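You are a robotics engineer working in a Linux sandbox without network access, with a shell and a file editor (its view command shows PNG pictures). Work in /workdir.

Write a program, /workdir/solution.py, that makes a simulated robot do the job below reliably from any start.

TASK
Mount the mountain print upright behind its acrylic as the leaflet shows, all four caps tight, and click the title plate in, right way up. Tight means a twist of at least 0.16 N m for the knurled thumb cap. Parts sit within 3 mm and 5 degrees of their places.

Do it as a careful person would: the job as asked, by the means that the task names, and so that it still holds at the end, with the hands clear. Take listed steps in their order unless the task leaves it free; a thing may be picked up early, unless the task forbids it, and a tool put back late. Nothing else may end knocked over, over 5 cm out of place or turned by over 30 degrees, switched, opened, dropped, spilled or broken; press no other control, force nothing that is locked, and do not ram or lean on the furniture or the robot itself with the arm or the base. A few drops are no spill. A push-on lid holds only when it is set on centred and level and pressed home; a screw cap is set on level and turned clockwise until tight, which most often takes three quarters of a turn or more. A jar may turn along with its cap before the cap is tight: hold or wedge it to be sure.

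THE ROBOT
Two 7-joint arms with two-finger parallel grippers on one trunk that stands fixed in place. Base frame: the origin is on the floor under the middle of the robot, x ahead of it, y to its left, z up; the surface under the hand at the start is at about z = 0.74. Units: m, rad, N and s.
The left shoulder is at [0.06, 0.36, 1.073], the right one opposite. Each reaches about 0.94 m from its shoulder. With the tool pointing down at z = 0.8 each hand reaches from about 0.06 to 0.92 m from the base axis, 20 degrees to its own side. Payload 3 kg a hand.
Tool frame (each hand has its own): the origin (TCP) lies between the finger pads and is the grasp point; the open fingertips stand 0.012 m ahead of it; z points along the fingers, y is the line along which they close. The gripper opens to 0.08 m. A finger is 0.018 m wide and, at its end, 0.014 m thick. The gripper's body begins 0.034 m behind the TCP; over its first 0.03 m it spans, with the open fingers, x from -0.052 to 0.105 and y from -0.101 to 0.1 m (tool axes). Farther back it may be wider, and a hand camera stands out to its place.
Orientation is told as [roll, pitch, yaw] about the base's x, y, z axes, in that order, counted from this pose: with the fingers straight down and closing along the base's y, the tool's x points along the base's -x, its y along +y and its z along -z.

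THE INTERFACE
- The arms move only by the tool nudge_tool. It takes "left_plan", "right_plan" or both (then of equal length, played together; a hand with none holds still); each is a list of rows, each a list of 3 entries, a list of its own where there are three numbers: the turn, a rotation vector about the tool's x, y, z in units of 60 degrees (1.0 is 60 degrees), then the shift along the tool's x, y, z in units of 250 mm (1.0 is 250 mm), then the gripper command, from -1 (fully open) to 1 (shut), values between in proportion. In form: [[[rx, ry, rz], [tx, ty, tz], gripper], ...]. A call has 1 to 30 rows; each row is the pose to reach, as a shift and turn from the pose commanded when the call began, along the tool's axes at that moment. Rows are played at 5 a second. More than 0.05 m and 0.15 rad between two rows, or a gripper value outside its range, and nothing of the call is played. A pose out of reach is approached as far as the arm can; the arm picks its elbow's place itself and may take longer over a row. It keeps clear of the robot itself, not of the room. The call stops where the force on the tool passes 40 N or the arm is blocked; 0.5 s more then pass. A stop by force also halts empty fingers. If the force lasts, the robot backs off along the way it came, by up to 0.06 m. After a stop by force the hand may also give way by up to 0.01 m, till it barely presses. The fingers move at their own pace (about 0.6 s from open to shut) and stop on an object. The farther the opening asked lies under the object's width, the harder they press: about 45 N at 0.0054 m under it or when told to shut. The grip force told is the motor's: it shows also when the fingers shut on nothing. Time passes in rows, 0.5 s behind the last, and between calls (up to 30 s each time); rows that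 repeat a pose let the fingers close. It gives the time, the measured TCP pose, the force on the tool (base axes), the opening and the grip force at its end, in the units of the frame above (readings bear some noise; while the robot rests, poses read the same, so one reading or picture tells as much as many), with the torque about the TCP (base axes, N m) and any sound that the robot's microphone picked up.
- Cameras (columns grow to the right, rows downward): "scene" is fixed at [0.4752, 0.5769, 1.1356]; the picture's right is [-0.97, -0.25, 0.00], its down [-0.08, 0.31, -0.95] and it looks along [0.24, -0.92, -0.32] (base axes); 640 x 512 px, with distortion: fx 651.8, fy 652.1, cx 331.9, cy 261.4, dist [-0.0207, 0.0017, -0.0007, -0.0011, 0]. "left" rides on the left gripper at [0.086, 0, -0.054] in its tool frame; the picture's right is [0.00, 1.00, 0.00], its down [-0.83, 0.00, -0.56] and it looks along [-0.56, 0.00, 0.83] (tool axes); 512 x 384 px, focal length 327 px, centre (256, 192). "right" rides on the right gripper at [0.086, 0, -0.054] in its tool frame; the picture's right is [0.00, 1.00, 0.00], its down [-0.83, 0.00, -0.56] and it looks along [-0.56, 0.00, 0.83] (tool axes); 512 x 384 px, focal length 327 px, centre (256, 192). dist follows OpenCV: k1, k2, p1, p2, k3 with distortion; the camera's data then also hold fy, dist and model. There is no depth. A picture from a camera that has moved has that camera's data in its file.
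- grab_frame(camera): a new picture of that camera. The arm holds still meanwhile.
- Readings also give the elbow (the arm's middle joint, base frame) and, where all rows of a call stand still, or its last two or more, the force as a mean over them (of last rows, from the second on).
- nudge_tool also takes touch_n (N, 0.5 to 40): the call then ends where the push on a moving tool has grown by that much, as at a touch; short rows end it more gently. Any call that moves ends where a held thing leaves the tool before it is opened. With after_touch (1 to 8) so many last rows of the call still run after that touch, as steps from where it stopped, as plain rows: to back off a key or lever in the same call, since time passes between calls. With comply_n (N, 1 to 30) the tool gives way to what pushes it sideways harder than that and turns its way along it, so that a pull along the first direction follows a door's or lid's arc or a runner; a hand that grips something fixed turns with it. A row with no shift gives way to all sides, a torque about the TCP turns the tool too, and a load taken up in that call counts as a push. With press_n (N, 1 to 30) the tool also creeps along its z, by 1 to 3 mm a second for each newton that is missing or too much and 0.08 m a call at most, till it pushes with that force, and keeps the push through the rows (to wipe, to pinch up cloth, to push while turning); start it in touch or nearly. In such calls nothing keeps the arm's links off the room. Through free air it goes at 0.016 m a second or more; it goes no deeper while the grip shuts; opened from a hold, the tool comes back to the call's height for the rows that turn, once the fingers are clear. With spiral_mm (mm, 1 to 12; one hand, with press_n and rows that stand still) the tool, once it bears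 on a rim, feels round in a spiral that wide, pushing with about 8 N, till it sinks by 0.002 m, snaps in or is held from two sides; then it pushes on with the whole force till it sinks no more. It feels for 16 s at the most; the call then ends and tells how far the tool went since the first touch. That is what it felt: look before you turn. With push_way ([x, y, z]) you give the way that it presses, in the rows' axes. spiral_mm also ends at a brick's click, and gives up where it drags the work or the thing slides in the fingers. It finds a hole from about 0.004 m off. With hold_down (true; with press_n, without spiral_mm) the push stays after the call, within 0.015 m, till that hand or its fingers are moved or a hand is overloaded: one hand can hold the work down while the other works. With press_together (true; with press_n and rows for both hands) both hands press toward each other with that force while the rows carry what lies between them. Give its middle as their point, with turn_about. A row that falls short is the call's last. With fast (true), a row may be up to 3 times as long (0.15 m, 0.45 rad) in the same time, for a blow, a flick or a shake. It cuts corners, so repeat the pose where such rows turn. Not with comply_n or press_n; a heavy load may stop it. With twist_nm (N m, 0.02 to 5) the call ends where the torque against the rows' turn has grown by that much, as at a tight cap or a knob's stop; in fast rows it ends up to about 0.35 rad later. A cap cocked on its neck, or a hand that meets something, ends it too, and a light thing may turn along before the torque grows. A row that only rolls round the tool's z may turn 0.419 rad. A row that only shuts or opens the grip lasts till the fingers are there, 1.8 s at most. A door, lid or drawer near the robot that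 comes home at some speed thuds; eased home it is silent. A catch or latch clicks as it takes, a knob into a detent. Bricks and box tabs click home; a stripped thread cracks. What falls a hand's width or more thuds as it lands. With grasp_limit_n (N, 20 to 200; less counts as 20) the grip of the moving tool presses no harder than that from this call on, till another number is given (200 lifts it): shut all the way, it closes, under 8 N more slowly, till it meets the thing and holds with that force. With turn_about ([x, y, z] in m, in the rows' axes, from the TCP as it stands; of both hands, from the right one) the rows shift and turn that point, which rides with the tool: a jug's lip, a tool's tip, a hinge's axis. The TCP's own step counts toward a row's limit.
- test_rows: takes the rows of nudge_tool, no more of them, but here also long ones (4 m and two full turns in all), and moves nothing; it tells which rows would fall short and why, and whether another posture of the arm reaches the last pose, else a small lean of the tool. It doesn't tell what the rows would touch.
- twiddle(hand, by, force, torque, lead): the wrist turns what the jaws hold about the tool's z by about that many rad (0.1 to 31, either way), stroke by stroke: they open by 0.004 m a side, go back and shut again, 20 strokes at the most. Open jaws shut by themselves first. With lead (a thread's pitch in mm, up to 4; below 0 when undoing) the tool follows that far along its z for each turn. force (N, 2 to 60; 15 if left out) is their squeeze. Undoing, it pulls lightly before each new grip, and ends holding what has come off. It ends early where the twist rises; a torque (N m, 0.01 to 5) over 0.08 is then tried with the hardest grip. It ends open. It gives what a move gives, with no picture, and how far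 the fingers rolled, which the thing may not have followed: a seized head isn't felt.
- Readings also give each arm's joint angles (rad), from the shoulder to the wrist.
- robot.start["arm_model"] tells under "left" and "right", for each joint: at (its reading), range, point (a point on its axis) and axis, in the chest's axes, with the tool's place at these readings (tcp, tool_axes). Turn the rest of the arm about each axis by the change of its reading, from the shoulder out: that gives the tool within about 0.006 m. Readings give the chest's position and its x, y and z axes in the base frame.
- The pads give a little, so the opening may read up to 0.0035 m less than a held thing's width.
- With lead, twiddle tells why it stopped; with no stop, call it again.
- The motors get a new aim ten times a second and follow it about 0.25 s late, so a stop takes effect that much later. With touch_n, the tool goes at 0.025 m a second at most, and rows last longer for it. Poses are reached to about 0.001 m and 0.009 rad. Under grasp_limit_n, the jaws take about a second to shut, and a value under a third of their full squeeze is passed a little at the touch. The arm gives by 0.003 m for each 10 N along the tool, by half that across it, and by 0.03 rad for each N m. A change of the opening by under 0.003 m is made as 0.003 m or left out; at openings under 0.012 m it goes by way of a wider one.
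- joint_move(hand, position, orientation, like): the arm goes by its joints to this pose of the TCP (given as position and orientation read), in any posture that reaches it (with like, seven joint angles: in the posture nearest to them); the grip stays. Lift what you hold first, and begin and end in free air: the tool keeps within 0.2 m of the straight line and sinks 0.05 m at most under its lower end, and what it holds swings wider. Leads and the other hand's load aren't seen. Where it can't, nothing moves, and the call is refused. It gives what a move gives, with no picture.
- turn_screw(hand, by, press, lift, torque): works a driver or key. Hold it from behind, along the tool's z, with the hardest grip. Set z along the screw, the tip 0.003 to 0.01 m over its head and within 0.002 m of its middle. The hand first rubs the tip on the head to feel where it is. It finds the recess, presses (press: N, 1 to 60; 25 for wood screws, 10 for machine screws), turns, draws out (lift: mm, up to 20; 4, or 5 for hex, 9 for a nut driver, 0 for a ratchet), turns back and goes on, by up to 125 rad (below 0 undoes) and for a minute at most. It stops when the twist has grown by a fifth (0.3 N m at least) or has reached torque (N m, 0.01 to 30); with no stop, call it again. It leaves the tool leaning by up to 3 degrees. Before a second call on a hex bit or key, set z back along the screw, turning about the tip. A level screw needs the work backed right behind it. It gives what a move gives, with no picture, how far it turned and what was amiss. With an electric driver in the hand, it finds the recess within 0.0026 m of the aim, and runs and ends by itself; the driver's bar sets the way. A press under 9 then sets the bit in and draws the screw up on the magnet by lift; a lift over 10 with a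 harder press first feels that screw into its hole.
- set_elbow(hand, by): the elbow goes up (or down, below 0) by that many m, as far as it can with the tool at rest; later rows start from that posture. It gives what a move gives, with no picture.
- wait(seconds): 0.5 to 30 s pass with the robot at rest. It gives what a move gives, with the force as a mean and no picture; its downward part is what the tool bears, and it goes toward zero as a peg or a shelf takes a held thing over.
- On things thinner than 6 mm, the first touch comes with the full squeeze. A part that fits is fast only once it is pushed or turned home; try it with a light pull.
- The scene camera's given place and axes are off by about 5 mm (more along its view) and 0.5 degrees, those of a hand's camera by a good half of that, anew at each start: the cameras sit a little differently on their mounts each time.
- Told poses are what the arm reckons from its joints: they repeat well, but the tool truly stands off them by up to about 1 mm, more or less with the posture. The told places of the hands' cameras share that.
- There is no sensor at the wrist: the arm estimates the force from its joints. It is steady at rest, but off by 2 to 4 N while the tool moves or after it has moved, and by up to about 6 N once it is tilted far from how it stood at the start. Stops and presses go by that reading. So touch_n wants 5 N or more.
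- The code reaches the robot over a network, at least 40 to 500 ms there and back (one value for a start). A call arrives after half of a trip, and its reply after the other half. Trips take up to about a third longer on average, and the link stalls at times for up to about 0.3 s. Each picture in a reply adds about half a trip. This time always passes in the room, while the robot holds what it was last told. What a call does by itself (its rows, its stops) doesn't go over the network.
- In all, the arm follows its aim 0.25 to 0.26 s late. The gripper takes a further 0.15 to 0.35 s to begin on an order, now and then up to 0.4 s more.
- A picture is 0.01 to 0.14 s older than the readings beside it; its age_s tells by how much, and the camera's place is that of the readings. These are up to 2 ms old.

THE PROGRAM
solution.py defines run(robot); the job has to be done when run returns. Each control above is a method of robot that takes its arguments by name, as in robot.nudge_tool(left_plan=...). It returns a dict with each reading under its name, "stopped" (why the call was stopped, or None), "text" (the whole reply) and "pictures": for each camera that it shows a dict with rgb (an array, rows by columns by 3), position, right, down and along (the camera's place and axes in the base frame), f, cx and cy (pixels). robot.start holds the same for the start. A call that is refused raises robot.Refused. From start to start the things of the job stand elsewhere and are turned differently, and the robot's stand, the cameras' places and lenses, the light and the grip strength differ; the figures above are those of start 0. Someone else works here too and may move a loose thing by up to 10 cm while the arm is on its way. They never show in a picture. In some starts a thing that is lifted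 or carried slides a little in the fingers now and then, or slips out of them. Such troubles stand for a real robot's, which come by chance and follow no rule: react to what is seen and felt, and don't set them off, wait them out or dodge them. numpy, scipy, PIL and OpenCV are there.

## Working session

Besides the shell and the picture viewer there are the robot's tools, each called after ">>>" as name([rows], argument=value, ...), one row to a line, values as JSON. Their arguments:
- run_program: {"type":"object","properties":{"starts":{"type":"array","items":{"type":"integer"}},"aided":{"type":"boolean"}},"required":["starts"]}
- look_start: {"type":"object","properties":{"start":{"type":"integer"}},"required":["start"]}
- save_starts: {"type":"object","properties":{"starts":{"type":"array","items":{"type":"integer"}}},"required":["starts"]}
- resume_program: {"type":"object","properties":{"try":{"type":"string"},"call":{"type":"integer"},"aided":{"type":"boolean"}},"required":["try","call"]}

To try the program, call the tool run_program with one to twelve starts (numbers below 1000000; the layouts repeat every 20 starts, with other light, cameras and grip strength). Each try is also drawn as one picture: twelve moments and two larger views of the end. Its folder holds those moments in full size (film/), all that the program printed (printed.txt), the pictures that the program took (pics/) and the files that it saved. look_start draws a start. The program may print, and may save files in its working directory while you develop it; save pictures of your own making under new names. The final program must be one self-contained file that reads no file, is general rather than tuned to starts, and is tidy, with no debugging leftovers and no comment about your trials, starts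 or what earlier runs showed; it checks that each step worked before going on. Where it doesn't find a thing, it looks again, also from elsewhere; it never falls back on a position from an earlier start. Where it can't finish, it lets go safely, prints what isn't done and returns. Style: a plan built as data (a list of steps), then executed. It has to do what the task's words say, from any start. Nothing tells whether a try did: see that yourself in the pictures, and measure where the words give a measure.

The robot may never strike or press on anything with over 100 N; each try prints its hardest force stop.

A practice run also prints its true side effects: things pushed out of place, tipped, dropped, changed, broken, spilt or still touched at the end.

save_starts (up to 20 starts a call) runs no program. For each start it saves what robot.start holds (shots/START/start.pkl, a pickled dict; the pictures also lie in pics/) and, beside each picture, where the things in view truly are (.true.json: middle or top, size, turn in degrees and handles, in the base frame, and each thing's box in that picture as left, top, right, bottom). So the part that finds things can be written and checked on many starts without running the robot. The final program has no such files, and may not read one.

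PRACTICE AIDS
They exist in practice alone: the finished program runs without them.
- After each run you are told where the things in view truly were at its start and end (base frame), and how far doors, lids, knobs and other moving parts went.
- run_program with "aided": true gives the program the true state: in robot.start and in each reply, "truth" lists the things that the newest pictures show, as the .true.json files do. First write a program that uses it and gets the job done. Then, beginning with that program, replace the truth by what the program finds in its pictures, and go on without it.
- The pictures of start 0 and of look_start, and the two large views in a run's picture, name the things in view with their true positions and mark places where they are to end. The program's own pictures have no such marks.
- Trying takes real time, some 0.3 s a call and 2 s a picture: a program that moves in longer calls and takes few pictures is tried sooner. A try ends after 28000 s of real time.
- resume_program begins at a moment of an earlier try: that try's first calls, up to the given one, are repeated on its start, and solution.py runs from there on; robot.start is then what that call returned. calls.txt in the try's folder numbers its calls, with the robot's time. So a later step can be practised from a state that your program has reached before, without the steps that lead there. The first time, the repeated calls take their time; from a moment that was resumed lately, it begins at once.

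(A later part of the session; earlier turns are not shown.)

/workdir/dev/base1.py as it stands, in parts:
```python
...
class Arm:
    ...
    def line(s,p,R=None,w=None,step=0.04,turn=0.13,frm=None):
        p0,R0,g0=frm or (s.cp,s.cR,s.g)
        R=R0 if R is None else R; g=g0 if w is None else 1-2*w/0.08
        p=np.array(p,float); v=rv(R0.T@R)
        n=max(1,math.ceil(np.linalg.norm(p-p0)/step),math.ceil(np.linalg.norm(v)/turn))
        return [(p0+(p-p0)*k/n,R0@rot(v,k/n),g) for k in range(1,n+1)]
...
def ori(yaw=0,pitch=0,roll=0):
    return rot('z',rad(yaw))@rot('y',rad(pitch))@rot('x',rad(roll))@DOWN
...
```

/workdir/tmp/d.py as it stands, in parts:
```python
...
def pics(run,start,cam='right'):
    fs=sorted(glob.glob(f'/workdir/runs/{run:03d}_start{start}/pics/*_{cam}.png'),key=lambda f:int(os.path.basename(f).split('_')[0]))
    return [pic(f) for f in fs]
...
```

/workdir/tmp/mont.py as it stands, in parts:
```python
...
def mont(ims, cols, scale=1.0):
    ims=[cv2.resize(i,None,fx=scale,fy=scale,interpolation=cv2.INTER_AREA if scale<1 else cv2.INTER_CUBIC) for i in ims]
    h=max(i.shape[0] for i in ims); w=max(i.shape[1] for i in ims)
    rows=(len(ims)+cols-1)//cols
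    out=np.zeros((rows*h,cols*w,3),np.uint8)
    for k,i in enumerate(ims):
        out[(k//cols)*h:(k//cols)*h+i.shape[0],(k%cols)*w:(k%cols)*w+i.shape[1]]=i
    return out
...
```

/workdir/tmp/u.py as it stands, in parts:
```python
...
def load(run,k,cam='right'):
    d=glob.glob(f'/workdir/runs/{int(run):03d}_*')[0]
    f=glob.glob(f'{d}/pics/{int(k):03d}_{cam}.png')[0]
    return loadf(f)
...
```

```bash
cd /workdir && cat dev/base1.py && cat dev/e6.py && cat dev/c1.py && cat tmp/d.py && cat tmp/t.py && cat tmp/kin.py tmp/ik.py && cat tmp/v.py
```

```text
import numpy as np, cv2, math, pickle
from scipy.spatial.transform import Rotation as Rot
DOWN = np.diag([-1.0, 1.0, -1.0])
def rot(axis, a):
    v = {'x':(1,0,0),'y':(0,1,0),'z':(0,0,1)}[axis] if isinstance(axis,str) else axis
    return Rot.from_rotvec(np.array(v,float)*a).as_matrix()
def rv(R): return Rot.from_matrix(R).as_rotvec()
rad=math.radians
CAM_P=np.array([0.086,0,-0.054]); CAM_A=np.array([-0.5624,0,0.8269])
class Arm:
    def __init__(s, robot, side):
        s.robot=robot; s.side=side; s.take(robot.start); s.cp,s.cR=s.p.copy(),s.R.copy(); s.g=1-2*s.width/0.08; s.g=max(-1,min(1,s.g))
    def take(s,r):
        s.r=r
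        s.p=np.array(r[s.side+'_position']); s.R=Rot.from_euler('xyz',r[s.side+'_orientation']).as_matrix()@DOWN
        s.width=r[s.side+'_gripper_width']; s.f=np.array(r[s.side+'_force']); s.q=np.array(r[s.side+'_joint angles'])
    def rows(s,poses):
        return [[list(map(float,rv(s.cR.T@R)/rad(60))),list(map(float,s.cR.T@(p-s.cp)/0.25)),float(g)] for p,R,g in poses]
    def play(s,poses,**kw):
        for i in range(0,len(poses),30):
            ch=poses[i:i+30]
            r=s.robot.nudge_tool(**{s.side+'_plan':s.rows(ch)},**kw); s.take(r)
            s.cp,s.cR,s.g=ch[-1]
            if r['stopped']:
                s.cp,s.cR=s.p.copy(),s.R.copy(); print('STOP',r['stopped']); return r
        return r
    def line(s,p,R=None,w=None,step=0.04,turn=0.13,frm=None):
        p0,R0,g0=frm or (s.cp,s.cR,s.g)
        R=R0 if R is None else R; g=g0 if w is None else 1-2*w/0.08
        p=np.array(p,float); v=rv(R0.T@R)
        n=max(1,math.ceil(np.linalg.norm(p-p0)/step),math.ceil(np.linalg.norm(v)/turn))
        return [(p0+(p-p0)*k/n,R0@rot(v,k/n),g) for k in range(1,n+1)]
    def go(s,p,R=None,w=None,step=0.04,turn=0.13,**kw):
        return s.play(s.line(p,R,w,step,turn),**kw)
    def look(s):
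        r=s.robot.grab_frame(camera=s.side); return r['pictures'][s.side]
    def cam_at(s,target,dist,R):
        s.go(np.array(target)-R@(CAM_P+CAM_A*dist),R)
        return s.look()
def ori(yaw=0,pitch=0,roll=0):
    return rot('z',rad(yaw))@rot('y',rad(pitch))@rot('x',rad(roll))@DOWN
np.set_printoptions(precision=4,suppress=True,linewidth=200)
def lookat(cam,target,roll=0):
    """tool pose that puts the hand camera at cam, looking at target; fingers at picture bottom = world up (roll 0)"""
    a=np.array(target,float)-cam; a/=np.linalg.norm(a)
    r=np.cross([0,0,1.],a); r/=np.linalg.norm(r); d=np.cross(a,r)
    C=np.c_[r,d,a]@rot('z',rad(roll))
    Ct=np.array([[0,1,0],[-0.8269,0,-0.5624],[-0.5624,0,0.8269]]).T
    R=Rot.from_matrix(C@Ct.T).as_matrix()
    return np.array(cam)-R@CAM_P,R
def sheetR(th,psi):
    return rot('y',rad(th))@rot('z',rad(psi))@rot('y',-rad(90))@rot('z',rad(90 if psi<0 else -90))@DOWN
def padpose(E,th,psi,w,d):
    R=sheetR(th,psi); n=rot('y',rad(th))@[0,0,1]
    return np.array(E)+n*w/2+R[:,2]*(d-0.012),R,1-2*w/0.08
def truth(robot,name,cam='left'):
    r=robot.grab_frame(camera=cam); t=r['truth']
    t=t['things'] if isinstance(t,dict) and 'things' in t else t
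    return [(x['centre'],x['yaw'],x['tilt']) for x in t if x['name'].startswith(name)]
def run(robot):
    L=Arm(robot,'left'); A=Arm(robot,'right')
    o=np.array([0.655,-0.327,0])
    p,R=lookat(np.array([0.70,0.29,0.87]),[0.66,-0.037,0.81])
    L.go(p+[0,0,0.1],R,turn=0.1); L.go(p,R)
    psi=-25
    def rep(tag):
        t=truth(robot,'mount'); print(tag,t,A.f,round(A.width,4),A.r['right_grasp_force'],A.p-A.cp); return np.array(t[0][0])
    th0,d=62,0.013
    deff=d*math.cos(rad(psi))+0.0085*abs(math.sin(rad(psi)))
    wm=lambda m:(0.003+deff*math.sin(rad(m)))/math.cos(rad(m))
    E0=o+[-0.025,0.29,0.774]
    p,R,g=padpose(E0,th0,psi,wm(th0),d)
    A.go(p+[-0.03,0,0.08],R,w=wm(th0)+0.012,turn=0.08)
    A.go(p+[-0.03,0,0.0],step=0.01,touch_n=10); rep('before')
    A.go(p,step=0.005,touch_n=10); rep('in')
    A.play([(A.cp,A.cR,1.0)]*3,grasp_limit_n=20); rep('shut')
    piv=o+[0.09,0.29,0.774]
    E=lambda a: piv+0.115*np.array([-math.cos(rad(a)),0,math.sin(rad(a))])
    def pose(s):
        a=36*s; th=th0+(36-th0)*s
        return padpose(E(a),th,psi,wm(th-a),d)[:2]+(1.0,)
    for k in range(5):
        A.play([pose(s) for s in np.linspace(k/5,(k+1)/5,7)[1:]]); rep('s%d'%k)
    A.play([(A.cp,A.cR,1.0)]*3,grasp_limit_n=200); rep('hard')
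    A.go(A.cp+[0,0,0.05],step=0.005); rep('lifted')
    A.go(A.cp,sheetR(26,psi),turn=0.03); rep('26')
    A.go(o+[-0.01,0,0.9],step=0.015); rep('carried'); print(A.q)
def tw(yaw,pitch=0,roll=0):
    return rot('y',rad(pitch))@rot('x',rad(roll))@rot('z',rad(yaw))@DOWN
def run(robot):
    L=Arm(robot,'left'); A=Arm(robot,'right')
    t=robot.start['truth']; t=t['things'] if isinstance(t,dict) else t
    ac=[x for x in t if x['name'].startswith('acry')][0]['centre']
    o=np.array([ac[0]-0.05,ac[1]+0.29,0])
    L.go([0.28,0.25,1.08],ori(30),step=0.03)
    def shot(t,d,R,w=None):
        p=o+np.array(t)-R@(CAM_P+CAM_A*d)
        rows=A.line(p,R,w,0.035,0.12); A.play(rows+rows[-1:]); A.look()
        e=np.linalg.norm(A.p-p)
        if e>0.003: print('short',t,d,e)
    rows=A.line([0.58,-0.36,1.13],tw(0,12),step=0.03); A.play(rows); A.look()
    # survey
    for t in [(-0.1,0.36),(0.05,0.33),(0.03,0.12),(-0.12,0.12),(-0.12,-0.1),(-0.08,-0.3)]:
        shot([*t,0.76],0.3,tw(0,8 if t[0]<0 else 0))
    # calibration
    shot([0.0,0,0.767],0.30,tw(0,10))
    shot([-0.02,0,0.767],0.22,tw(-80,0,0))
    shot([0.0,0,0.767],0.27,tw(-60,0,-20))
    shot([-0.02,0,0.767],0.20,tw(0,0))
    shot([-0.02,0,0.767],0.22,tw(80,0,0))
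    shot([0.0,0,0.767],0.28,tw(165,-25,0))
    shot([-0.02,0,0.767],0.27,tw(90,-10,20))
    A.go([0.45,-0.55,1.05],tw(0),step=0.035)
    for cam in [(0.62,-0.08,1.0),(0.68,0.0,0.95)]:
        p,R=lookat(np.array(cam),o+[0.03,0,0.79])
        rows=L.line(p,R,None,0.035,0.12); L.play(rows+rows[-1:]); L.look()
        e=np.linalg.norm(L.p-p)
        if e>0.003: print('Lshort',cam,e)
import sys,glob,json,os,numpy as np,cv2,types
from mont import mont
np.set_printoptions(precision=4,suppress=True,linewidth=200)
def build(parts=None):
    fs=sorted(glob.glob('/workdir/src/*.py'))
    src=''.join(open(f).read() for f in fs)
    open('/workdir/tmp/built.py','w').write(src)
    m=types.ModuleType('S'); exec(compile(src,'/workdir/tmp/built.py','exec'),m.__dict__); return m
S=build()
def pic(f):
    j=json.load(open(f[:-4]+'.json')); j['rgb']=cv2.imread(f)[:,:,::-1].copy(); return j
def pics(run,start,cam='right'):
    fs=sorted(glob.glob(f'/workdir/runs/{run:03d}_start{start}/pics/*_{cam}.png'),key=lambda f:int(os.path.basename(f).split('_')[0]))
    return [pic(f) for f in fs]
def things(s):
    seen={}
    for c in ['scene','left','right']:
        for t in json.load(open(f'/workdir/shots/{s%20}/pics/000_{c}.true.json'))['things']: seen[(t['name'],tuple(t['centre']))]=t
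    return list(seen.values())
def origin(s):
    ac=[t for t in things(s) if t['name'].startswith('acry')][0]['centre']
    return np.array([ac[0]-0.05,ac[1]+0.29,0])
def draw(v,items,sc=2,box=None):
    im=cv2.resize(np.clip(v.rgb[:,:,::-1],0,255).astype(np.uint8),None,fx=sc,fy=sc,interpolation=cv2.INTER_CUBIC)
    allp=[]
    for frame,fn in items:
        ol=fn(S.apply(S.inverse(frame),v.camera[:3,3])); px=v.project(S.apply(frame,ol[:,:3])); allp.append(px)
        for p,ok in zip(px,v.shows(px)):
            if ok: cv2.circle(im,tuple(np.rint((p+0.5)*sc-0.5).astype(int)),1,(0,0,255),-1)
    if box:
        c=np.clip(np.vstack(allp).mean(0),box,[512-box,384-box]).astype(int)
        im=im[(c[1]-box)*sc:(c[1]+box)*sc,(c[0]-box)*sc:(c[0]+box)*sc]
    return im
from d import *
S_=S
def model(eye,g=None):
    top=S.rectangle(S.PANEL_HALF,0,S.WOOD,0.006,0.03)
    parts=[top[S.facing(top,eye)<-0.03]]
    parts+=[S.ring((*h,0),S.TITLE_HOLE_RADIUS,-np.array(S.LIGHT),12) for h in S.TITLE_HOLES]
    parts+=[S.flanks(np.array(s),S.STUD_RADIUS*0.95,0.005,0.029,eye,S.NOT_WOOD,6) for s in S.STUDS]
    return np.vstack(parts)
for s in [0,4,8,10,13,16,17,18]:
    m=S.Mount(); V=[S.View(p,m,0.08) for p in pics(10,s)]
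    V=V[8:]
    if s==0: V=V[:-1]
    P=S.pose(origin(s)+[0.02,0,0.767])
    # per view PnP
    F=[]
    for v in V:
        f,q=S.fit([v],P,[0.005]*3+[0.02]*3,model,(12,6,3,2,2)); F.append((S.inverse(v.camera)@f,q))
    from scipy.optimize import least_squares
    def res(x):
        E=S.varied(np.eye(4),x[:6]); Q=S.varied(P,np.r_[x[6:9],0,0,x[9]]); r=[]
        for v,(c,q) in zip(V,F):
            D=S.inverse(Q)@v.told@E@c
            r+=list(D[:3,3]*1000)+list(S.turn_vector(D[:3,:3])*200)
        return np.array(r)
    o=least_squares(res,np.zeros(10),x_scale=1e-3)
    r=res(o.x).reshape(-1,6)
    print(s,'mount',o.x[:6]*1000,'panel',o.x[6:]*1000,'q',np.round([q for c,q in F],2)); print('   rms',np.sqrt((r**2).mean(0)).round(2))
    if s==10: print(r.round(2))
import pickle,numpy as np
from scipy.spatial.transform import Rotation as Rot
d=pickle.load(open('/workdir/shots/0/start.pkl','rb'))
M=d['arm_model']
def fk(q,side='right'):
    m=M[side]; R=np.eye(3); t=np.array([0,0,1.073]); pts=[];ax=[]
    for a,p,u,qq in zip(m['at'],m['point'],m['axis'],q):
        p=np.array(p);u=np.array(u);u=u/np.linalg.norm(u)
        pts.append(R@p+t); ax.append(R@u)
        Q=Rot.from_rotvec(u*(qq-a)).as_matrix()
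        t=t+R@(p-Q@p); R=R@Q
    return R@np.array(m['tcp'])+t, R@np.array(m['tool_axes']).T, np.array(pts), np.array(ax)
if __name__=='__main__':
    np.set_printoptions(precision=3,suppress=True)
    for x in fk([-1.143,0.379,0.7,2.384,0.354,0.026,-0.895]): print(x)
from kin import *
import math
rad=math.radians
DOWN=np.diag([-1.,1,-1])
def rot(axis,a):
    v={'x':(1,0,0),'y':(0,1,0),'z':(0,0,1)}[axis] if isinstance(axis,str) else axis
    return Rot.from_rotvec(np.array(v,float)*a).as_matrix()
LIM=np.array(M['right']['range'])
def ik(p,R,q0,side='right',it=60):
    q=np.array(q0,float)
    for _ in range(it):
        P,Q,pts,ax=fk(q,side)
        e=np.r_[p-P,0.3*Rot.from_matrix(R@Q.T).as_rotvec()]
        if np.linalg.norm(e)<2e-4: return q
        J=np.r_[np.cross(ax,P-pts).T,0.3*ax.T]
        dq=J.T@np.linalg.solve(J@J.T+1e-4*np.eye(6),e)
        m=np.abs(dq).max()
        if m>0.4: dq*=0.4/m
        q=np.clip(q+dq,LIM[:,0],LIM[:,1])
    return None
def sols(p,R,side='right',n=40,seed=0):
    g=np.random.default_rng(seed); out=[]
    for _ in range(n):
        q0=g.uniform([-1.8,0,-2.5,0.8,-2.5,-0.3,-3.3],[1.8,1.5,2.5,2.6,2.5,1.8,1.8])
        q=ik(p,R,q0,side)
        if q is not None: out.append(q)
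    return out
def margin(q): return min((q-LIM[:,0]).min(),(LIM[:,1]-q).min())
if __name__=='__main__':
    np.set_printoptions(precision=2,suppress=True,linewidth=200)
    for name,p in [('acr far',(0.74,-0.617,0.84)),('acr near',(0.64,-0.717,0.84)),('panel near',(0.63,-0.33,0.86)),('panel far',(0.73,-0.33,0.86)),('print near',(0.64,-0.137,0.84)),('print far',(0.74,-0.037,0.84))]:
        for cam in (90,-90):
            R=rot('y',-rad(65))@rot('z',rad(cam))@DOWN
            S=[q for q in sols(np.array(p),R) if fk(q)[2][3][2]>0.95 and q[1]>0]
            S.sort(key=lambda q:-margin(q))
            print(name,'cam dir',R[:,0].round(1),len(S))
            for q in S[:3]: print('    ',q,'m %.2f'%margin(q),'elbow',fk(q)[2][3],'wrist',fk(q)[2][4])
import cv2,sys,glob,os
from mont import mont
# usage: v.py run cols scale rot cam [ids or a:b index slice]  env CROP=x0,y0,x1,y1
rs=sys.argv[1].split("_"); run=glob.glob(f"/workdir/runs/{int(rs[0]):03d}_"+("start"+rs[1] if len(rs)>1 else "*"))[0]; cols=int(sys.argv[2]); sc=float(sys.argv[3]); ro=int(sys.argv[4]); cam=sys.argv[5]
fs=sorted(glob.glob(f'{run}/pics/*_{cam}.png' if cam!='any' else f'{run}/pics/*.png'),key=lambda f:int(os.path.basename(f).split('_')[0]))
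sel=[]
for a in sys.argv[6:]:
    if ':' in a:
        x=[int(v) if v else None for v in a.split(':')]; sel+=fs[slice(*x)]
    else: sel+=[f for f in fs if int(os.path.basename(f).split('_')[0])==int(a)]
ims=[]
for f in sel:
    i=cv2.imread(f)
    if ro and 'scene' not in f: i=cv2.rotate(i,cv2.ROTATE_180)
    if os.environ.get('CROP'):
        x0,y0,x1,y1=map(int,os.environ['CROP'].split(',')); i=i[y0:y1,x0:x1].copy()
    cv2.putText(i,os.path.basename(f)[:-4],(3,12),0,0.4,(0,0,255),1); ims.append(i)
cv2.imwrite('/workdir/tmp/a.png',mont(ims,cols,sc))
```

View /workdir/start0/pics/000_scene.png

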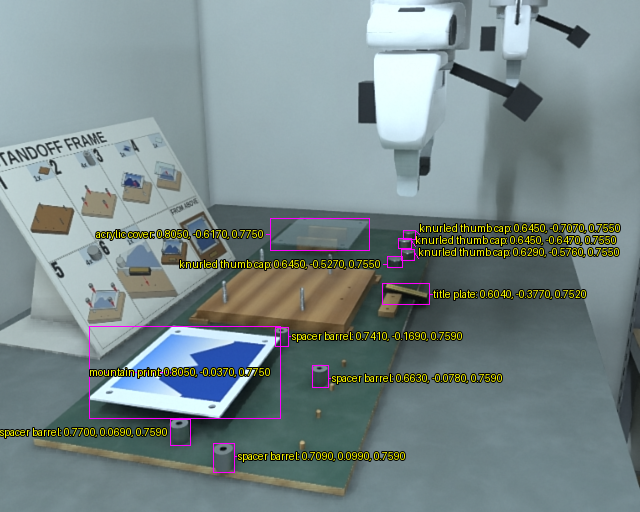

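```bash
cd /workdir/tmp && cat lay.py && python lay.py | head -150; cat mont.py; python v.py 10_0 4 0.8 1 right 0:15
```

```text
import json,pickle,numpy as np,cv2
from mont import mont
ims=[]
for s in range(20):
    seen={}
    for c in ['scene','left','right']:
        for t in json.load(open(f'shots/{s}/pics/000_{c}.true.json'))['things']:
            seen[(t['name'],tuple(t['centre']))]=t
    d=pickle.load(open(f'shots/{s}/start.pkl','rb'))
    pr=[t for t in seen.values() if t['name'].startswith('mount')][0]
    ac=[t for t in seen.values() if t['name'].startswith('acry')][0]
    o=np.array([ac['centre'][0]-0.05,ac['centre'][1]+0.29,0])
    f=lambda t: '(%.3f %.3f %.3f y%d t%d)'%(*(np.array(t['centre'])-o),t['yaw'],t['tilt'])
    print(s,'o',o[:2].round(3),'print',f(pr),'acr',f(ac))
    print('    B',' '.join(f(t) for t in seen.values() if t['name'].startswith('spacer')))
    print('    C',' '.join(f(t) for t in seen.values() if t['name'].startswith('knur')))
    print('    T',' '.join(f(t) for t in seen.values() if t['name'].startswith('title')),[ (t['name'],f(t),t['size']) for t in seen.values() if t['name'].startswith('stud')][:1] if s in(2,) else '')
import cv2, numpy as np, sys
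def mont(ims, cols, scale=1.0):
    ims=[cv2.resize(i,None,fx=scale,fy=scale,interpolation=cv2.INTER_AREA if scale<1 else cv2.INTER_CUBIC) for i in ims]
    h=max(i.shape[0] for i in ims); w=max(i.shape[1] for i in ims)
    rows=(len(ims)+cols-1)//cols
    out=np.zeros((rows*h,cols*w,3),np.uint8)
    for k,i in enumerate(ims):
        out[(k//cols)*h:(k//cols)*h+i.shape[0],(k%cols)*w:(k%cols)*w+i.shape[1]]=i
    return out
if __name__=='__main__':
    for part in range(4):
        ims=[]
        for s in range(part*5,part*5+5):
            i=cv2.imread(f'shots/{s}/pics/000_scene.png'); cv2.putText(i,str(s),(5,30),0,1,(0,0,255),2); ims.append(i)
        cv2.imwrite(f'tmp/scene{part}.png',mont(ims,3,0.9))Traceback (most recent call last):
  File "/workdir/tmp/lay.py", line 7, in <module>
    for t in json.load(open(f'shots/{s}/pics/000_{c}.true.json'))['things']:
                       ~~~~^^^^^^^^^^^^^^^^^^^^^^^^^^^^^^^^^^^^^
FileNotFoundError: [Errno 2] No such file or directory: 'shots/0/pics/000_scene.true.json'
```

View /workdir/tmp/a.png

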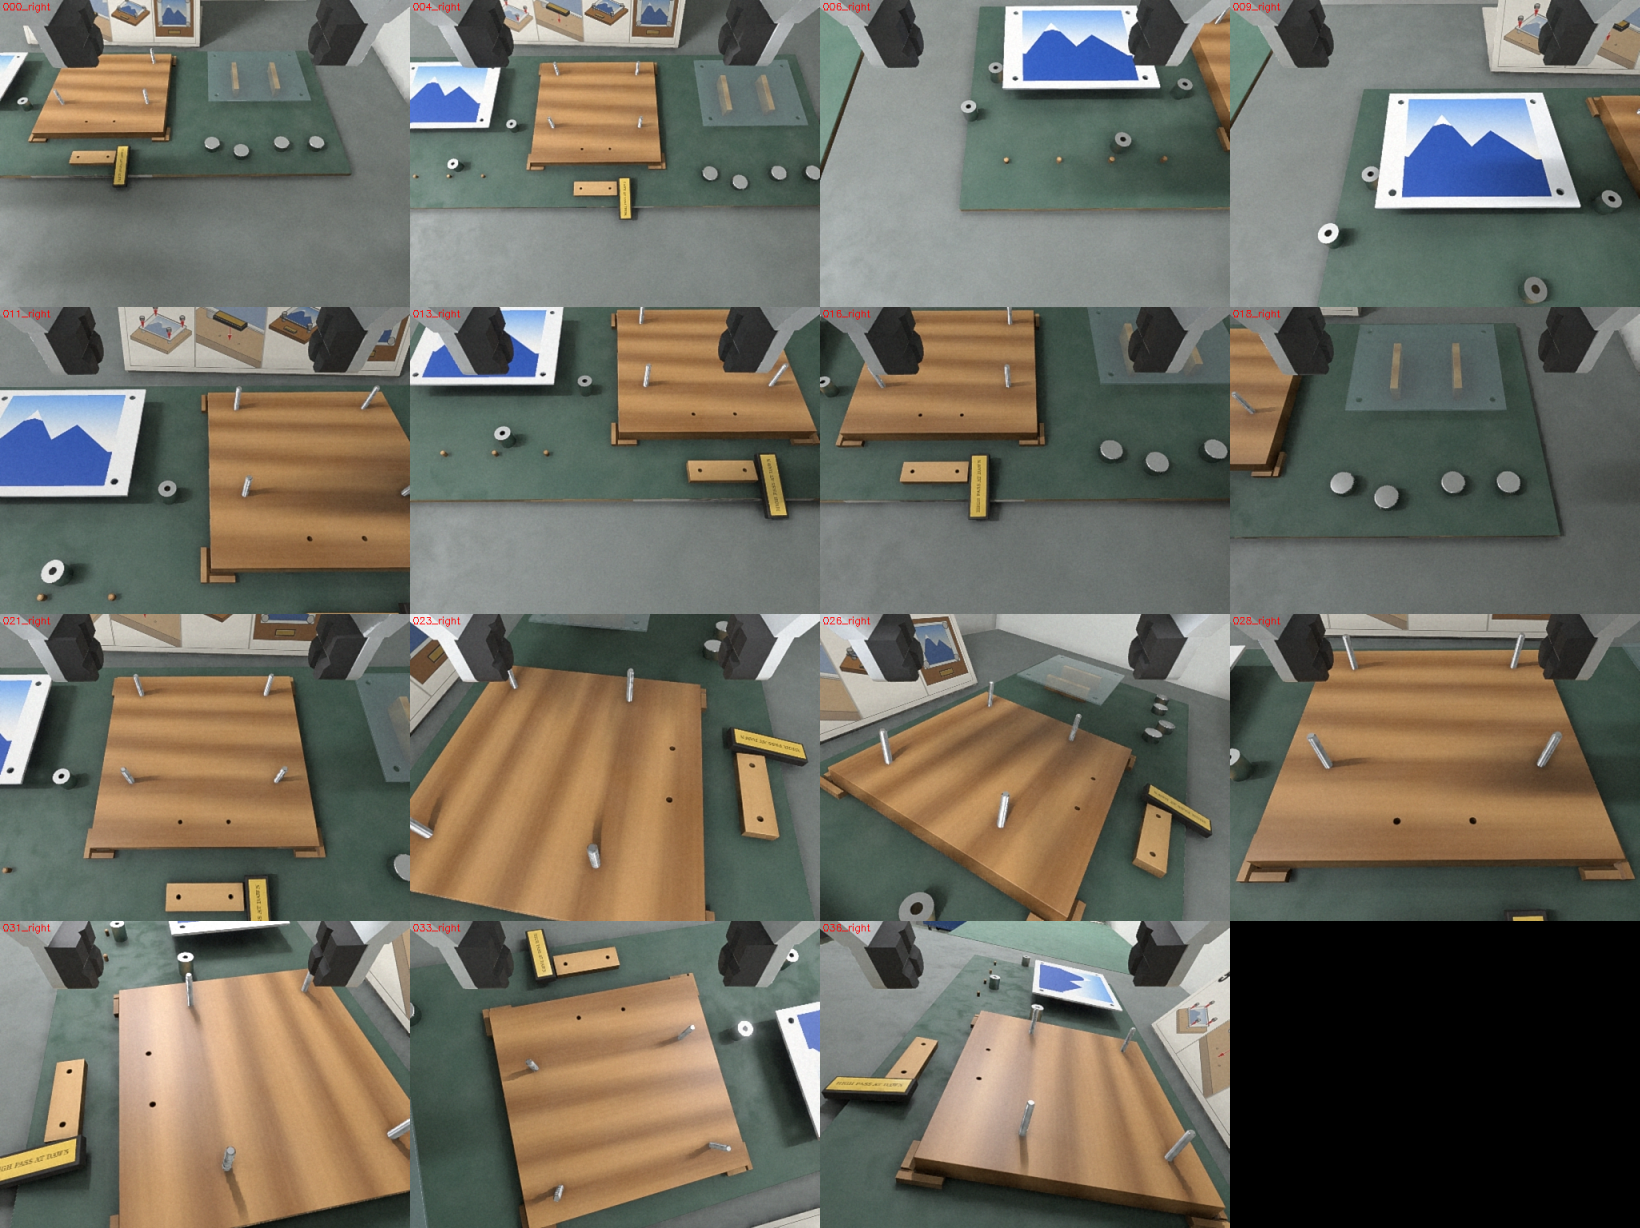

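```bash
cd /workdir && PYTHONPATH=$PYTHONPATH:/workdir/tmp python tmp/lay.py | head -150; python - <<'E'
import pickle,json
d=pickle.load(open('/workdir/shots/0/start.pkl','rb'))
print(d.keys()); print(d['arm_model']['right']); print(d['text'][:1500])
print(json.load(open('/workdir/shots/0/pics/000_scene.true.json')))
E
```

```text
0 o [ 0.755 -0.327] print (0.050 0.290 0.775 y-90 t0) acr (0.050 -0.290 0.775 y-90 t0)
    B (-0.014 0.158 0.759 y-26 t0) (-0.092 0.249 0.759 y93 t0) (-0.046 0.426 0.759 y-94 t0) (0.015 0.396 0.759 y142 t0)
    C (-0.110 -0.200 0.755 y-90 t0) (-0.126 -0.249 0.755 y91 t0) (-0.110 -0.320 0.755 y-90 t0) (-0.110 -0.380 0.755 y-90 t0)
    T (-0.151 -0.050 0.752 y1 t10) 
1 o [ 0.705 -0.327] print (0.050 0.290 0.775 y-90 t0) acr (0.050 -0.290 0.775 y-90 t0)
    B (-0.045 0.333 0.759 y166 t0) (-0.030 0.147 0.759 y75 t0) (-0.051 0.204 0.759 y-143 t0) (0.065 0.186 0.759 y-4 t0)
    C (-0.110 -0.200 0.755 y-90 t0) (-0.091 -0.263 0.755 y-152 t0) (-0.110 -0.320 0.755 y-90 t0) (-0.110 -0.380 0.755 y-90 t0)
    T (-0.120 -0.099 0.757 y87 t0) 
2 o [ 0.705 -0.327] print (0.050 0.290 0.775 y-90 t0) acr (0.050 -0.290 0.775 y-90 t0)
    B (-0.144 0.365 0.759 y176 t0) (0.024 0.161 0.759 y126 t0) (-0.176 0.184 0.750 y-172 t0) (-0.039 0.414 0.759 y-52 t0)
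    C (-0.092 -0.195 0.755 y129 t0) (-0.110 -0.260 0.755 y-90 t0) (-0.110 -0.320 0.755 y-90 t0) (-0.110 -0.380 0.755 y-90 t0)
    T (-0.135 0.000 0.759 y-90 t0) [('studded oak panel', '(0.020 0.000 0.775 y-90 t0)', [0.23, 0.22, 0.052])]
3 o [ 0.655 -0.327] print (0.050 0.290 0.775 y-90 t0) acr (0.050 -0.290 0.775 y-90 t0)
    B (-0.050 0.181 0.759 y-11 t0) (0.144 0.279 0.759 y-57 t0) (-0.136 0.111 0.759 y47 t0) (0.059 0.397 0.759 y41 t0)
    C (-0.101 -0.201 0.755 y0 t0) (-0.110 -0.260 0.755 y-90 t0) (-0.110 -0.320 0.755 y-90 t0) (-0.110 -0.380 0.755 y-90 t0)
    T (-0.131 -0.127 0.757 y66 t0) 
4 o [ 0.705 -0.327] print (0.050 0.290 0.775 y-90 t0) acr (0.050 -0.290 0.775 y-90 t0)
    B (-0.003 0.184 0.759 y127 t0) (-0.040 0.363 0.759 y-95 t0) (-0.140 0.454 0.748 y0 t90) (-0.074 0.325 0.759 y-145 t0)
    C (-0.128 -0.199 0.755 y152 t0) (-0.110 -0.260 0.755 y-90 t0) (-0.110 -0.320 0.755 y-90 t0) (-0.110 -0.380 0.755 y-90 t0)
    T (-0.135 0.000 0.759 y-90 t0) 
5 o [ 0.655 -0.377] print (0.050 0.290 0.775 y-90 t0) acr (0.050 -0.290 0.775 y-90 t0)
    B (-0.094 0.160 0.759 y-163 t0) (-0.138 0.331 0.759 y-180 t0) (-0.002 0.444 0.750 y-143 t0) (-0.188 0.348 0.748 y-97 t90)
    C (-0.110 -0.200 0.755 y-90 t0) (-0.110 -0.260 0.755 y-90 t0) (-0.101 -0.306 0.755 y-42 t0) (-0.110 -0.380 0.755 y-90 t0)
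    T (-0.135 0.000 0.759 y-90 t0) 
6 o [ 0.655 -0.377] print (0.050 0.290 0.775 y-90 t0) acr (0.050 -0.290 0.775 y-90 t0)
    B (-0.037 0.352 0.759 y-23 t0) (0.055 0.403 0.759 y15 t0) (-0.083 0.264 0.759 y109 t0) (-0.126 0.077 0.759 y59 t0)
    C (-0.110 -0.200 0.755 y-90 t0) (-0.122 -0.272 0.755 y-14 t0) (-0.110 -0.320 0.755 y-90 t0) (-0.110 -0.380 0.755 y-90 t0)
    T (-0.135 0.000 0.759 y-90 t0) 
7 o [ 0.655 -0.327] print (0.050 0.290 0.775 y-90 t0) acr (0.050 -0.290 0.775 y-90 t0)
    B (0.001 0.148 0.759 y-76 t0) (-0.163 0.228 0.759 y5 t0) (-0.117 0.134 0.759 y-39 t0) (-0.137 0.411 0.759 y-45 t0)
    C (-0.110 -0.200 0.755 y-90 t0) (-0.118 -0.273 0.755 y-179 t0) (-0.110 -0.320 0.755 y-90 t0) (-0.110 -0.380 0.755 y-90 t0)
    T (-0.135 0.000 0.759 y-90 t0) 
8 o [ 0.655 -0.427] print (0.050 0.290 0.775 y-90 t0) acr (0.050 -0.290 0.775 y-90 t0)
    B (-0.190 0.248 0.748 y-81 t90) (-0.052 0.164 0.759 y32 t0) (-0.179 0.434 0.750 y-135 t0) (-0.066 0.255 0.759 y-125 t0)
    C (-0.110 -0.200 0.755 y-90 t0) (-0.107 -0.241 0.755 y99 t0) (-0.110 -0.320 0.755 y-90 t0) (-0.124 -0.377 0.755 y-79 t0)
    T (-0.135 0.000 0.759 y-90 t0) 
9 o [ 0.655 -0.377] print (0.050 0.290 0.775 y-90 t0) acr (0.050 -0.290 0.775 y-90 t0)
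    B (-0.014 0.166 0.759 y136 t0) (-0.175 0.235 0.750 y85 t0) (-0.011 0.413 0.759 y-146 t0) (-0.038 0.328 0.759 y69 t0)
    C (-0.125 -0.205 0.755 y-22 t0) (-0.110 -0.260 0.755 y-90 t0) (-0.124 -0.308 0.755 y85 t0) (-0.113 -0.368 0.755 y173 t0)
    T (-0.147 -0.026 0.759 y129 t7) 
10 o [ 0.655 -0.377] print (0.050 0.290 0.775 y-90 t0) acr (0.050 -0.290 0.775 y-90 t0)
    B (-0.159 0.369 0.759 y82 t0) (-0.037 0.138 0.759 y105 t0) (-0.041 0.453 0.748 y8 t90) (-0.163 -0.094 0.759 y41 t0)
    C (-0.110 -0.200 0.755 y-90 t0) (-0.110 -0.260 0.755 y-90 t0) (-0.122 -0.312 0.755 y0 t0) (-0.110 -0.380 0.755 y-90 t0)
    T (-0.112 0.010 0.756 y88 t35) 
11 o [ 0.655 -0.377] print (0.050 0.290 0.775 y-90 t0) acr (0.050 -0.290 0.775 y-90 t0)
    B (-0.152 0.380 0.759 y4 t0) (-0.037 0.312 0.759 y157 t0) (0.001 0.166 0.759 y-46 t0) (-0.182 0.124 0.748 y-89 t90)
    C (-0.110 -0.200 0.755 y-90 t0) (-0.120 -0.270 0.755 y-53 t0) (-0.110 -0.320 0.755 y-90 t0) (-0.110 -0.380 0.755 y-90 t0)
    T (-0.135 0.000 0.759 y-90 t0) 
12 o [ 0.755 -0.327] print (0.050 0.290 0.775 y-90 t0) acr (0.050 -0.290 0.775 y-90 t0)
    B (-0.042 0.332 0.759 y-63 t0) (-0.072 0.146 0.759 y97 t0) (-0.003 0.446 0.748 y-177 t90) (-0.121 0.392 0.759 y-162 t0)
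    C (-0.116 -0.186 0.755 y161 t0) (-0.110 -0.260 0.755 y-90 t0) (-0.116 -0.306 0.755 y-60 t0) (-0.110 -0.380 0.755 y-90 t0)
    T (-0.135 0.000 0.759 y-90 t0) 
13 o [ 0.655 -0.327] print (0.050 0.290 0.775 y-90 t0) acr (0.050 -0.290 0.775 y-90 t0)
    B (-0.164 0.149 0.759 y-109 t0) (-0.047 0.184 0.759 y175 t0) (-0.057 0.141 0.759 y54 t0) (0.052 0.147 0.759 y-5 t0)
    C (-0.116 -0.184 0.755 y11 t0) (-0.110 -0.260 0.755 y-90 t0) (-0.129 -0.329 0.755 y-41 t0) (-0.110 -0.380 0.755 y-90 t0)
    T (-0.143 -0.098 0.757 y-151 t0) 
14 o [ 0.655 -0.327] print (0.050 0.290 0.775 y-90 t0) acr (0.050 -0.290 0.775 y-90 t0)
    B (-0.164 0.394 0.759 y166 t0) (-0.097 0.179 0.759 y138 t0) (0.147 0.272 0.759 y166 t0) (-0.054 0.246 0.759 y35 t0)
    C (-0.128 -0.182 0.755 y-69 t0) (-0.110 -0.260 0.755 y-90 t0) (-0.110 -0.320 0.755 y-90 t0) (-0.110 -0.380 0.755 y-90 t0)
    T (-0.135 0.000 0.759 y-90 t0) 
15 o [ 0.655 -0.377] print (0.050 0.290 0.775 y-90 t0) acr (0.050 -0.290 0.775 y-90 t0)
    B (-0.105 0.300 0.759 y80 t0) (0.029 0.157 0.759 y34 t0) (-0.075 0.340 0.759 y39 t0) (-0.119 0.099 0.759 y-122 t0)
    C (-0.110 -0.200 0.755 y-90 t0) (-0.110 -0.260 0.755 y-90 t0) (-0.110 -0.320 0.755 y-90 t0) (-0.112 -0.368 0.755 y22 t0)
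    T (-0.135 0.000 0.759 y-90 t0) 
16 o [ 0.705 -0.327] print (0.050 0.290 0.775 y-90 t0) acr (0.050 -0.290 0.775 y-90 t0)
    B (-0.058 0.223 0.759 y43 t0) (-0.165 0.443 0.750 y-129 t0) (-0.067 0.442 0.750 y-52 t0) (0.148 0.264 0.759 y-149 t0)
    C (-0.110 -0.200 0.755 y-90 t0) (-0.110 -0.260 0.755 y-90 t0) (-0.128 -0.331 0.755 y-102 t0) (-0.110 -0.380 0.755 y-90 t0)
    T (-0.148 -0.069 0.753 y-149 t10) 
17 o [ 0.705 -0.327] print (0.050 0.290 0.775 y-90 t0) acr (0.050 -0.290 0.775 y-90 t0)
    B (-0.085 0.446 0.748 y-1 t90) (-0.057 0.395 0.759 y166 t0) (0.124 0.140 0.759 y-3 t0) (-0.139 0.363 0.759 y57 t0)
    C (-0.110 -0.200 0.755 y-90 t0) (-0.125 -0.247 0.755 y-138 t0) (-0.110 -0.320 0.755 y-90 t0) (-0.110 -0.380 0.755 y-90 t0)
    T (-0.151 -0.074 0.757 y89 t0) 
18 o [ 0.705 -0.327] print (0.050 0.290 0.775 y-90 t0) acr (0.050 -0.290 0.775 y-90 t0)
    B (0.145 0.281 0.759 y-153 t0) (-0.179 0.231 0.750 y-97 t0) (-0.162 0.380 0.759 y-131 t0) (0.120 0.171 0.759 y-141 t0)
    C (-0.110 -0.200 0.755 y-90 t0) (-0.110 -0.260 0.755 y-90 t0) (-0.110 -0.320 0.755 y-90 t0) (-0.110 -0.380 0.755 y-90 t0)
    T (-0.146 -0.059 0.753 y-177 t9) 
19 o [ 0.755 -0.327] print (0.050 0.290 0.775 y-90 t0) acr (0.050 -0.290 0.775 y-90 t0)
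    B (0.000 0.414 0.759 y-158 t0) (-0.131 0.346 0.759 y88 t0) (-0.127 0.394 0.759 y-124 t0) (0.003 0.177 0.759 y-52 t0)
    C (-0.110 -0.200 0.755 y-90 t0) (-0.110 -0.260 0.755 y-90 t0) (-0.110 -0.320 0.755 y-90 t0) (-0.110 -0.380 0.755 y-90 t0)
    T (-0.135 0.000 0.759 y-90 t0) 
dict_keys(['stopped', 'text', 'time', 'left_position', 'left_orientation', 'left_force', 'left_moment', 'left_gripper_width', 'left_grasp_force', 'left_joint angles', 'left_elbow', 'right_position', 'right_orientation', 'right_force', 'right_moment', 'right_gripper_width', 'right_grasp_force', 'right_joint angles', 'right_elbow', 'chest position', 'chest axes', 'pictures', 'arm_model'])
{'at': [-0.36233, -0.34488, -0.00401, 2.43159, -0.00105, 1.05697, -0.36495], 'range': [[-2.86234, 2.86234], [-1.72788, 1.72788], [-2.86234, 2.86234], [0.10472, 3.03687], [-2.86234, 2.86234], [-0.57596, 3.12414], [-3.64774, 2.07694]], 'point': [[0.06, -0.36, 0.0], [0.06, -0.36, 0.0], [-0.0399, -0.3221, 0.2974], [0.0326, -0.35, 0.3253], [0.3825, -0.484, 0.2076], [0.3825, -0.484, 0.2076], [0.4645, -0.5153, 0.1004]], 'axis': [[0.0, 0.0, 1.0], [0.3545, 0.9351, 0.0], [-0.3161, 0.1198, 0.9411], [0.358, 0.9337, 0.0014], [0.8124, -0.3108, -0.4934], [0.3575, 0.9339, 0.0004], [-0.002, 0.0012, -1.0]], 'slides': [False, False, False, False, False, False, False], 'tcp': [0.4643, -0.5152, 0.0004], 'tool_axes': [[-1.0, 0.0006, 0.002], [0.0006, 1.0, 0.0012], [-0.002, 0.0012, -1.0]]}
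time: 0.0
left_position: [0.5523, -0.0261, 1.0186]
left_orientation: [-0.002, -0.002, 0.0]
left_force: [0.0, 0.0, 0.0]
left_moment: [0.0, 0.0, 0.0]
left_gripper_width: 0.08
left_grasp_force: 0.1
left_joint angles: [0.597, 0.279, 0.075, 1.838, -0.024, 1.023, 0.681]
left_elbow: [0.1938, 0.2621, 1.3541]
right_position: [0.4645, -0.515, 1.0735]
right_orientation: [0.002, 0.002, 0.0]
right_force: [0.0, 0.0, 0.0]
right_moment: [0.0, 0.0, 0.0]
right_gripper_width: 0.08
right_grasp_force: 0.1
right_joint angles: [-0.363, -0.346, -0.003, 2.431, -0.002, 1.058, -0.365]
right_elbow: [0.0329, -0.35, 1.3981]
chest position: [-0.0001, -0.0, 1.073]
chest axes: [[1.0, 0.0004, 0.0], [-0.0004, 1.0, 0.0], [0.0, 0.0, 1.0]]
{'time_s': 0.0, 'things': [{'name': 'spacer barrel', 'centre': [0.741, -0.169, 0.759], 'size': [0.018, 0.018, 0.02], 'yaw': -26.0, 'tilt': 0, 'foot_top_z': [0.749, 0.769], 'box': [275, 327, 288, 346]}, {'name': 'spacer barrel', 'centre': [0.663, -0.078, 0.759], 'size': [0.018, 0.018, 0.02], 'yaw': 93.0, 'tilt': 0, 'foot_top_z': [0.749, 0.769], 'box': [312, 365, 328, 387]}, {'name': 'spacer barrel', 'centre': [0.709, 0.099, 0.759], 'size': [0.018, 0.018, 0.02], 'yaw': -94.0, 'tilt': 0, 'foot_top_z': [0.749, 0.769], 'box': [213, 443, 234, 472]}, {'name': 'spacer barrel', 'centre': [0.77, 0.069, 0.759], 'size': [0.018, 0.018, 0.02], 'yaw': 142.0, 'tilt': 0, 'foot_top_z': [0.749, 0.769], 'box': [170, 419, 190, 445]}, {'name': 'mountain print', 'centre': [0.805, -0.037, 0.775], 'size': [0.19, 0.15, 0.003], 'yaw': -90.0, 'tilt': 0, 'foot_top_z': [0.774, 0.777], 'box': [89, 326, 280, 418]}, {'name': 'acrylic cover', 'centre': [0.805, -0.617, 0.775], 'size': [0.19, 0.15, 0.003], 'yaw': -90.0, 'tilt': 0, 'foot_top_z': [0.774, 0.777], 'box': [270, 218, 369, 250]}, {'name': 'knurled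 thumb cap', 'centre': [0.645, -0.527, 0.755], 'size': [0.025, 0.025, 0.013], 'yaw': -90.0, 'tilt': 0, 'foot_top_z': [0.749, 0.762], 'box': [387, 256, 402, 267]}, {'name': 'knurled thumb cap', 'centre': [0.629, -0.576, 0.755], 'size': [0.025, 0.025, 0.013], 'yaw': 91.0, 'tilt': 0, 'foot_top_z': [0.749, 0.762], 'box': [401, 249, 414, 260]}, {'name': 'knurled thumb cap', 'centre': [0.645, -0.647, 0.755], 'size': [0.025, 0.025, 0.013], 'yaw': -90.0, 'tilt': 0, 'foot_top_z': [0.749, 0.762], 'box': [398, 238, 411, 248]}, {'name': 'knurled thumb cap', 'centre': [0.645, -0.707, 0.755], 'size': [0.025, 0.025, 0.013], 'yaw': -90.0, 'tilt': 0, 'foot_top_z': [0.749, 0.762], 'box': [403, 230, 415, 239]}, {'name': 'title plate', 'centre': [0.604, -0.377, 0.752], 'size': [0.072, 0.022, 0.016], 'yaw': 1.0, 'tilt': 10, 'foot_top_z': [0.738, 0.767], 'box': [382, 283, 429, 304]}]}
```

```bash
cd /workdir/tmp && cat > m1.py <<'E'
from d import *
ims=[]
for s in [4,8,10,16,17,18]:
    P=pics(10,s)
    for k in (2,3): ims.append(P[k]['rgb'][::-1,::-1,::-1].copy())
cv2.imwrite('a.png',mont(ims,4,0.9))
E
python m1.py
```

```text
(no output)
```

View /workdir/tmp/a.png

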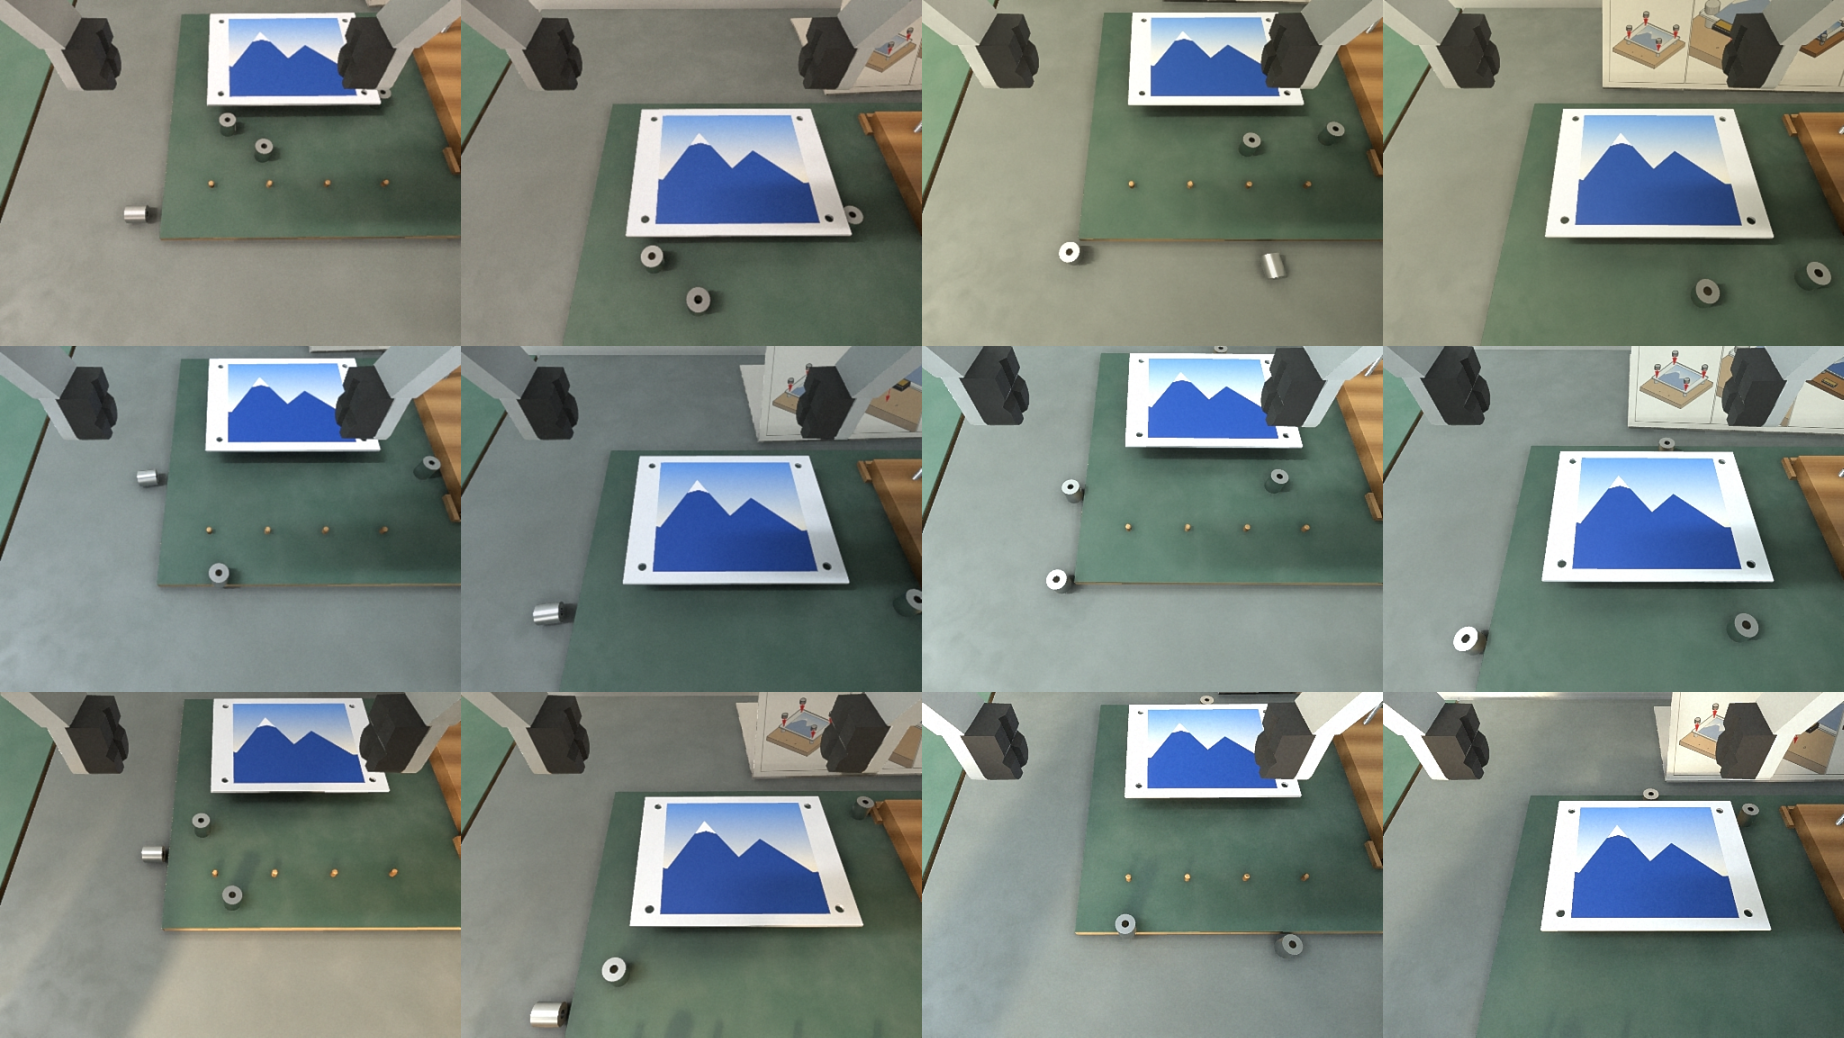

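```bash
cd /workdir && python - <<'E'
import pickle
d=pickle.load(open('/workdir/shots/0/start.pkl','rb'))
print(d['arm_model']['left']['range'])
E
cat > dev/t1.py <<'E'
def run(robot):
    A=Arm(robot,'right')
    for p,R in [([0.7,-0.3,0.9],ori(0)),([0.95,-0.3,0.8],ori(0)),([0.7,-0.3,0.9],ori(-140)),([0.86,-0.247,0.805],ori(0))]:
        rows=A.rows(A.line(p,R,None,0.2,0.8))
        r=robot.test_rows(right_plan=rows)
        print({k:v for k,v in r.items() if k!='pictures'})
E
cat dev/base1.py dev/t1.py > solution.py
```

```text
[[-2.86234, 2.86234], [-1.72788, 1.72788], [-2.86234, 2.86234], [0.10472, 3.03687], [-2.86234, 2.86234], [-0.57596, 3.12414], [-3.64774, 2.07694]]
```

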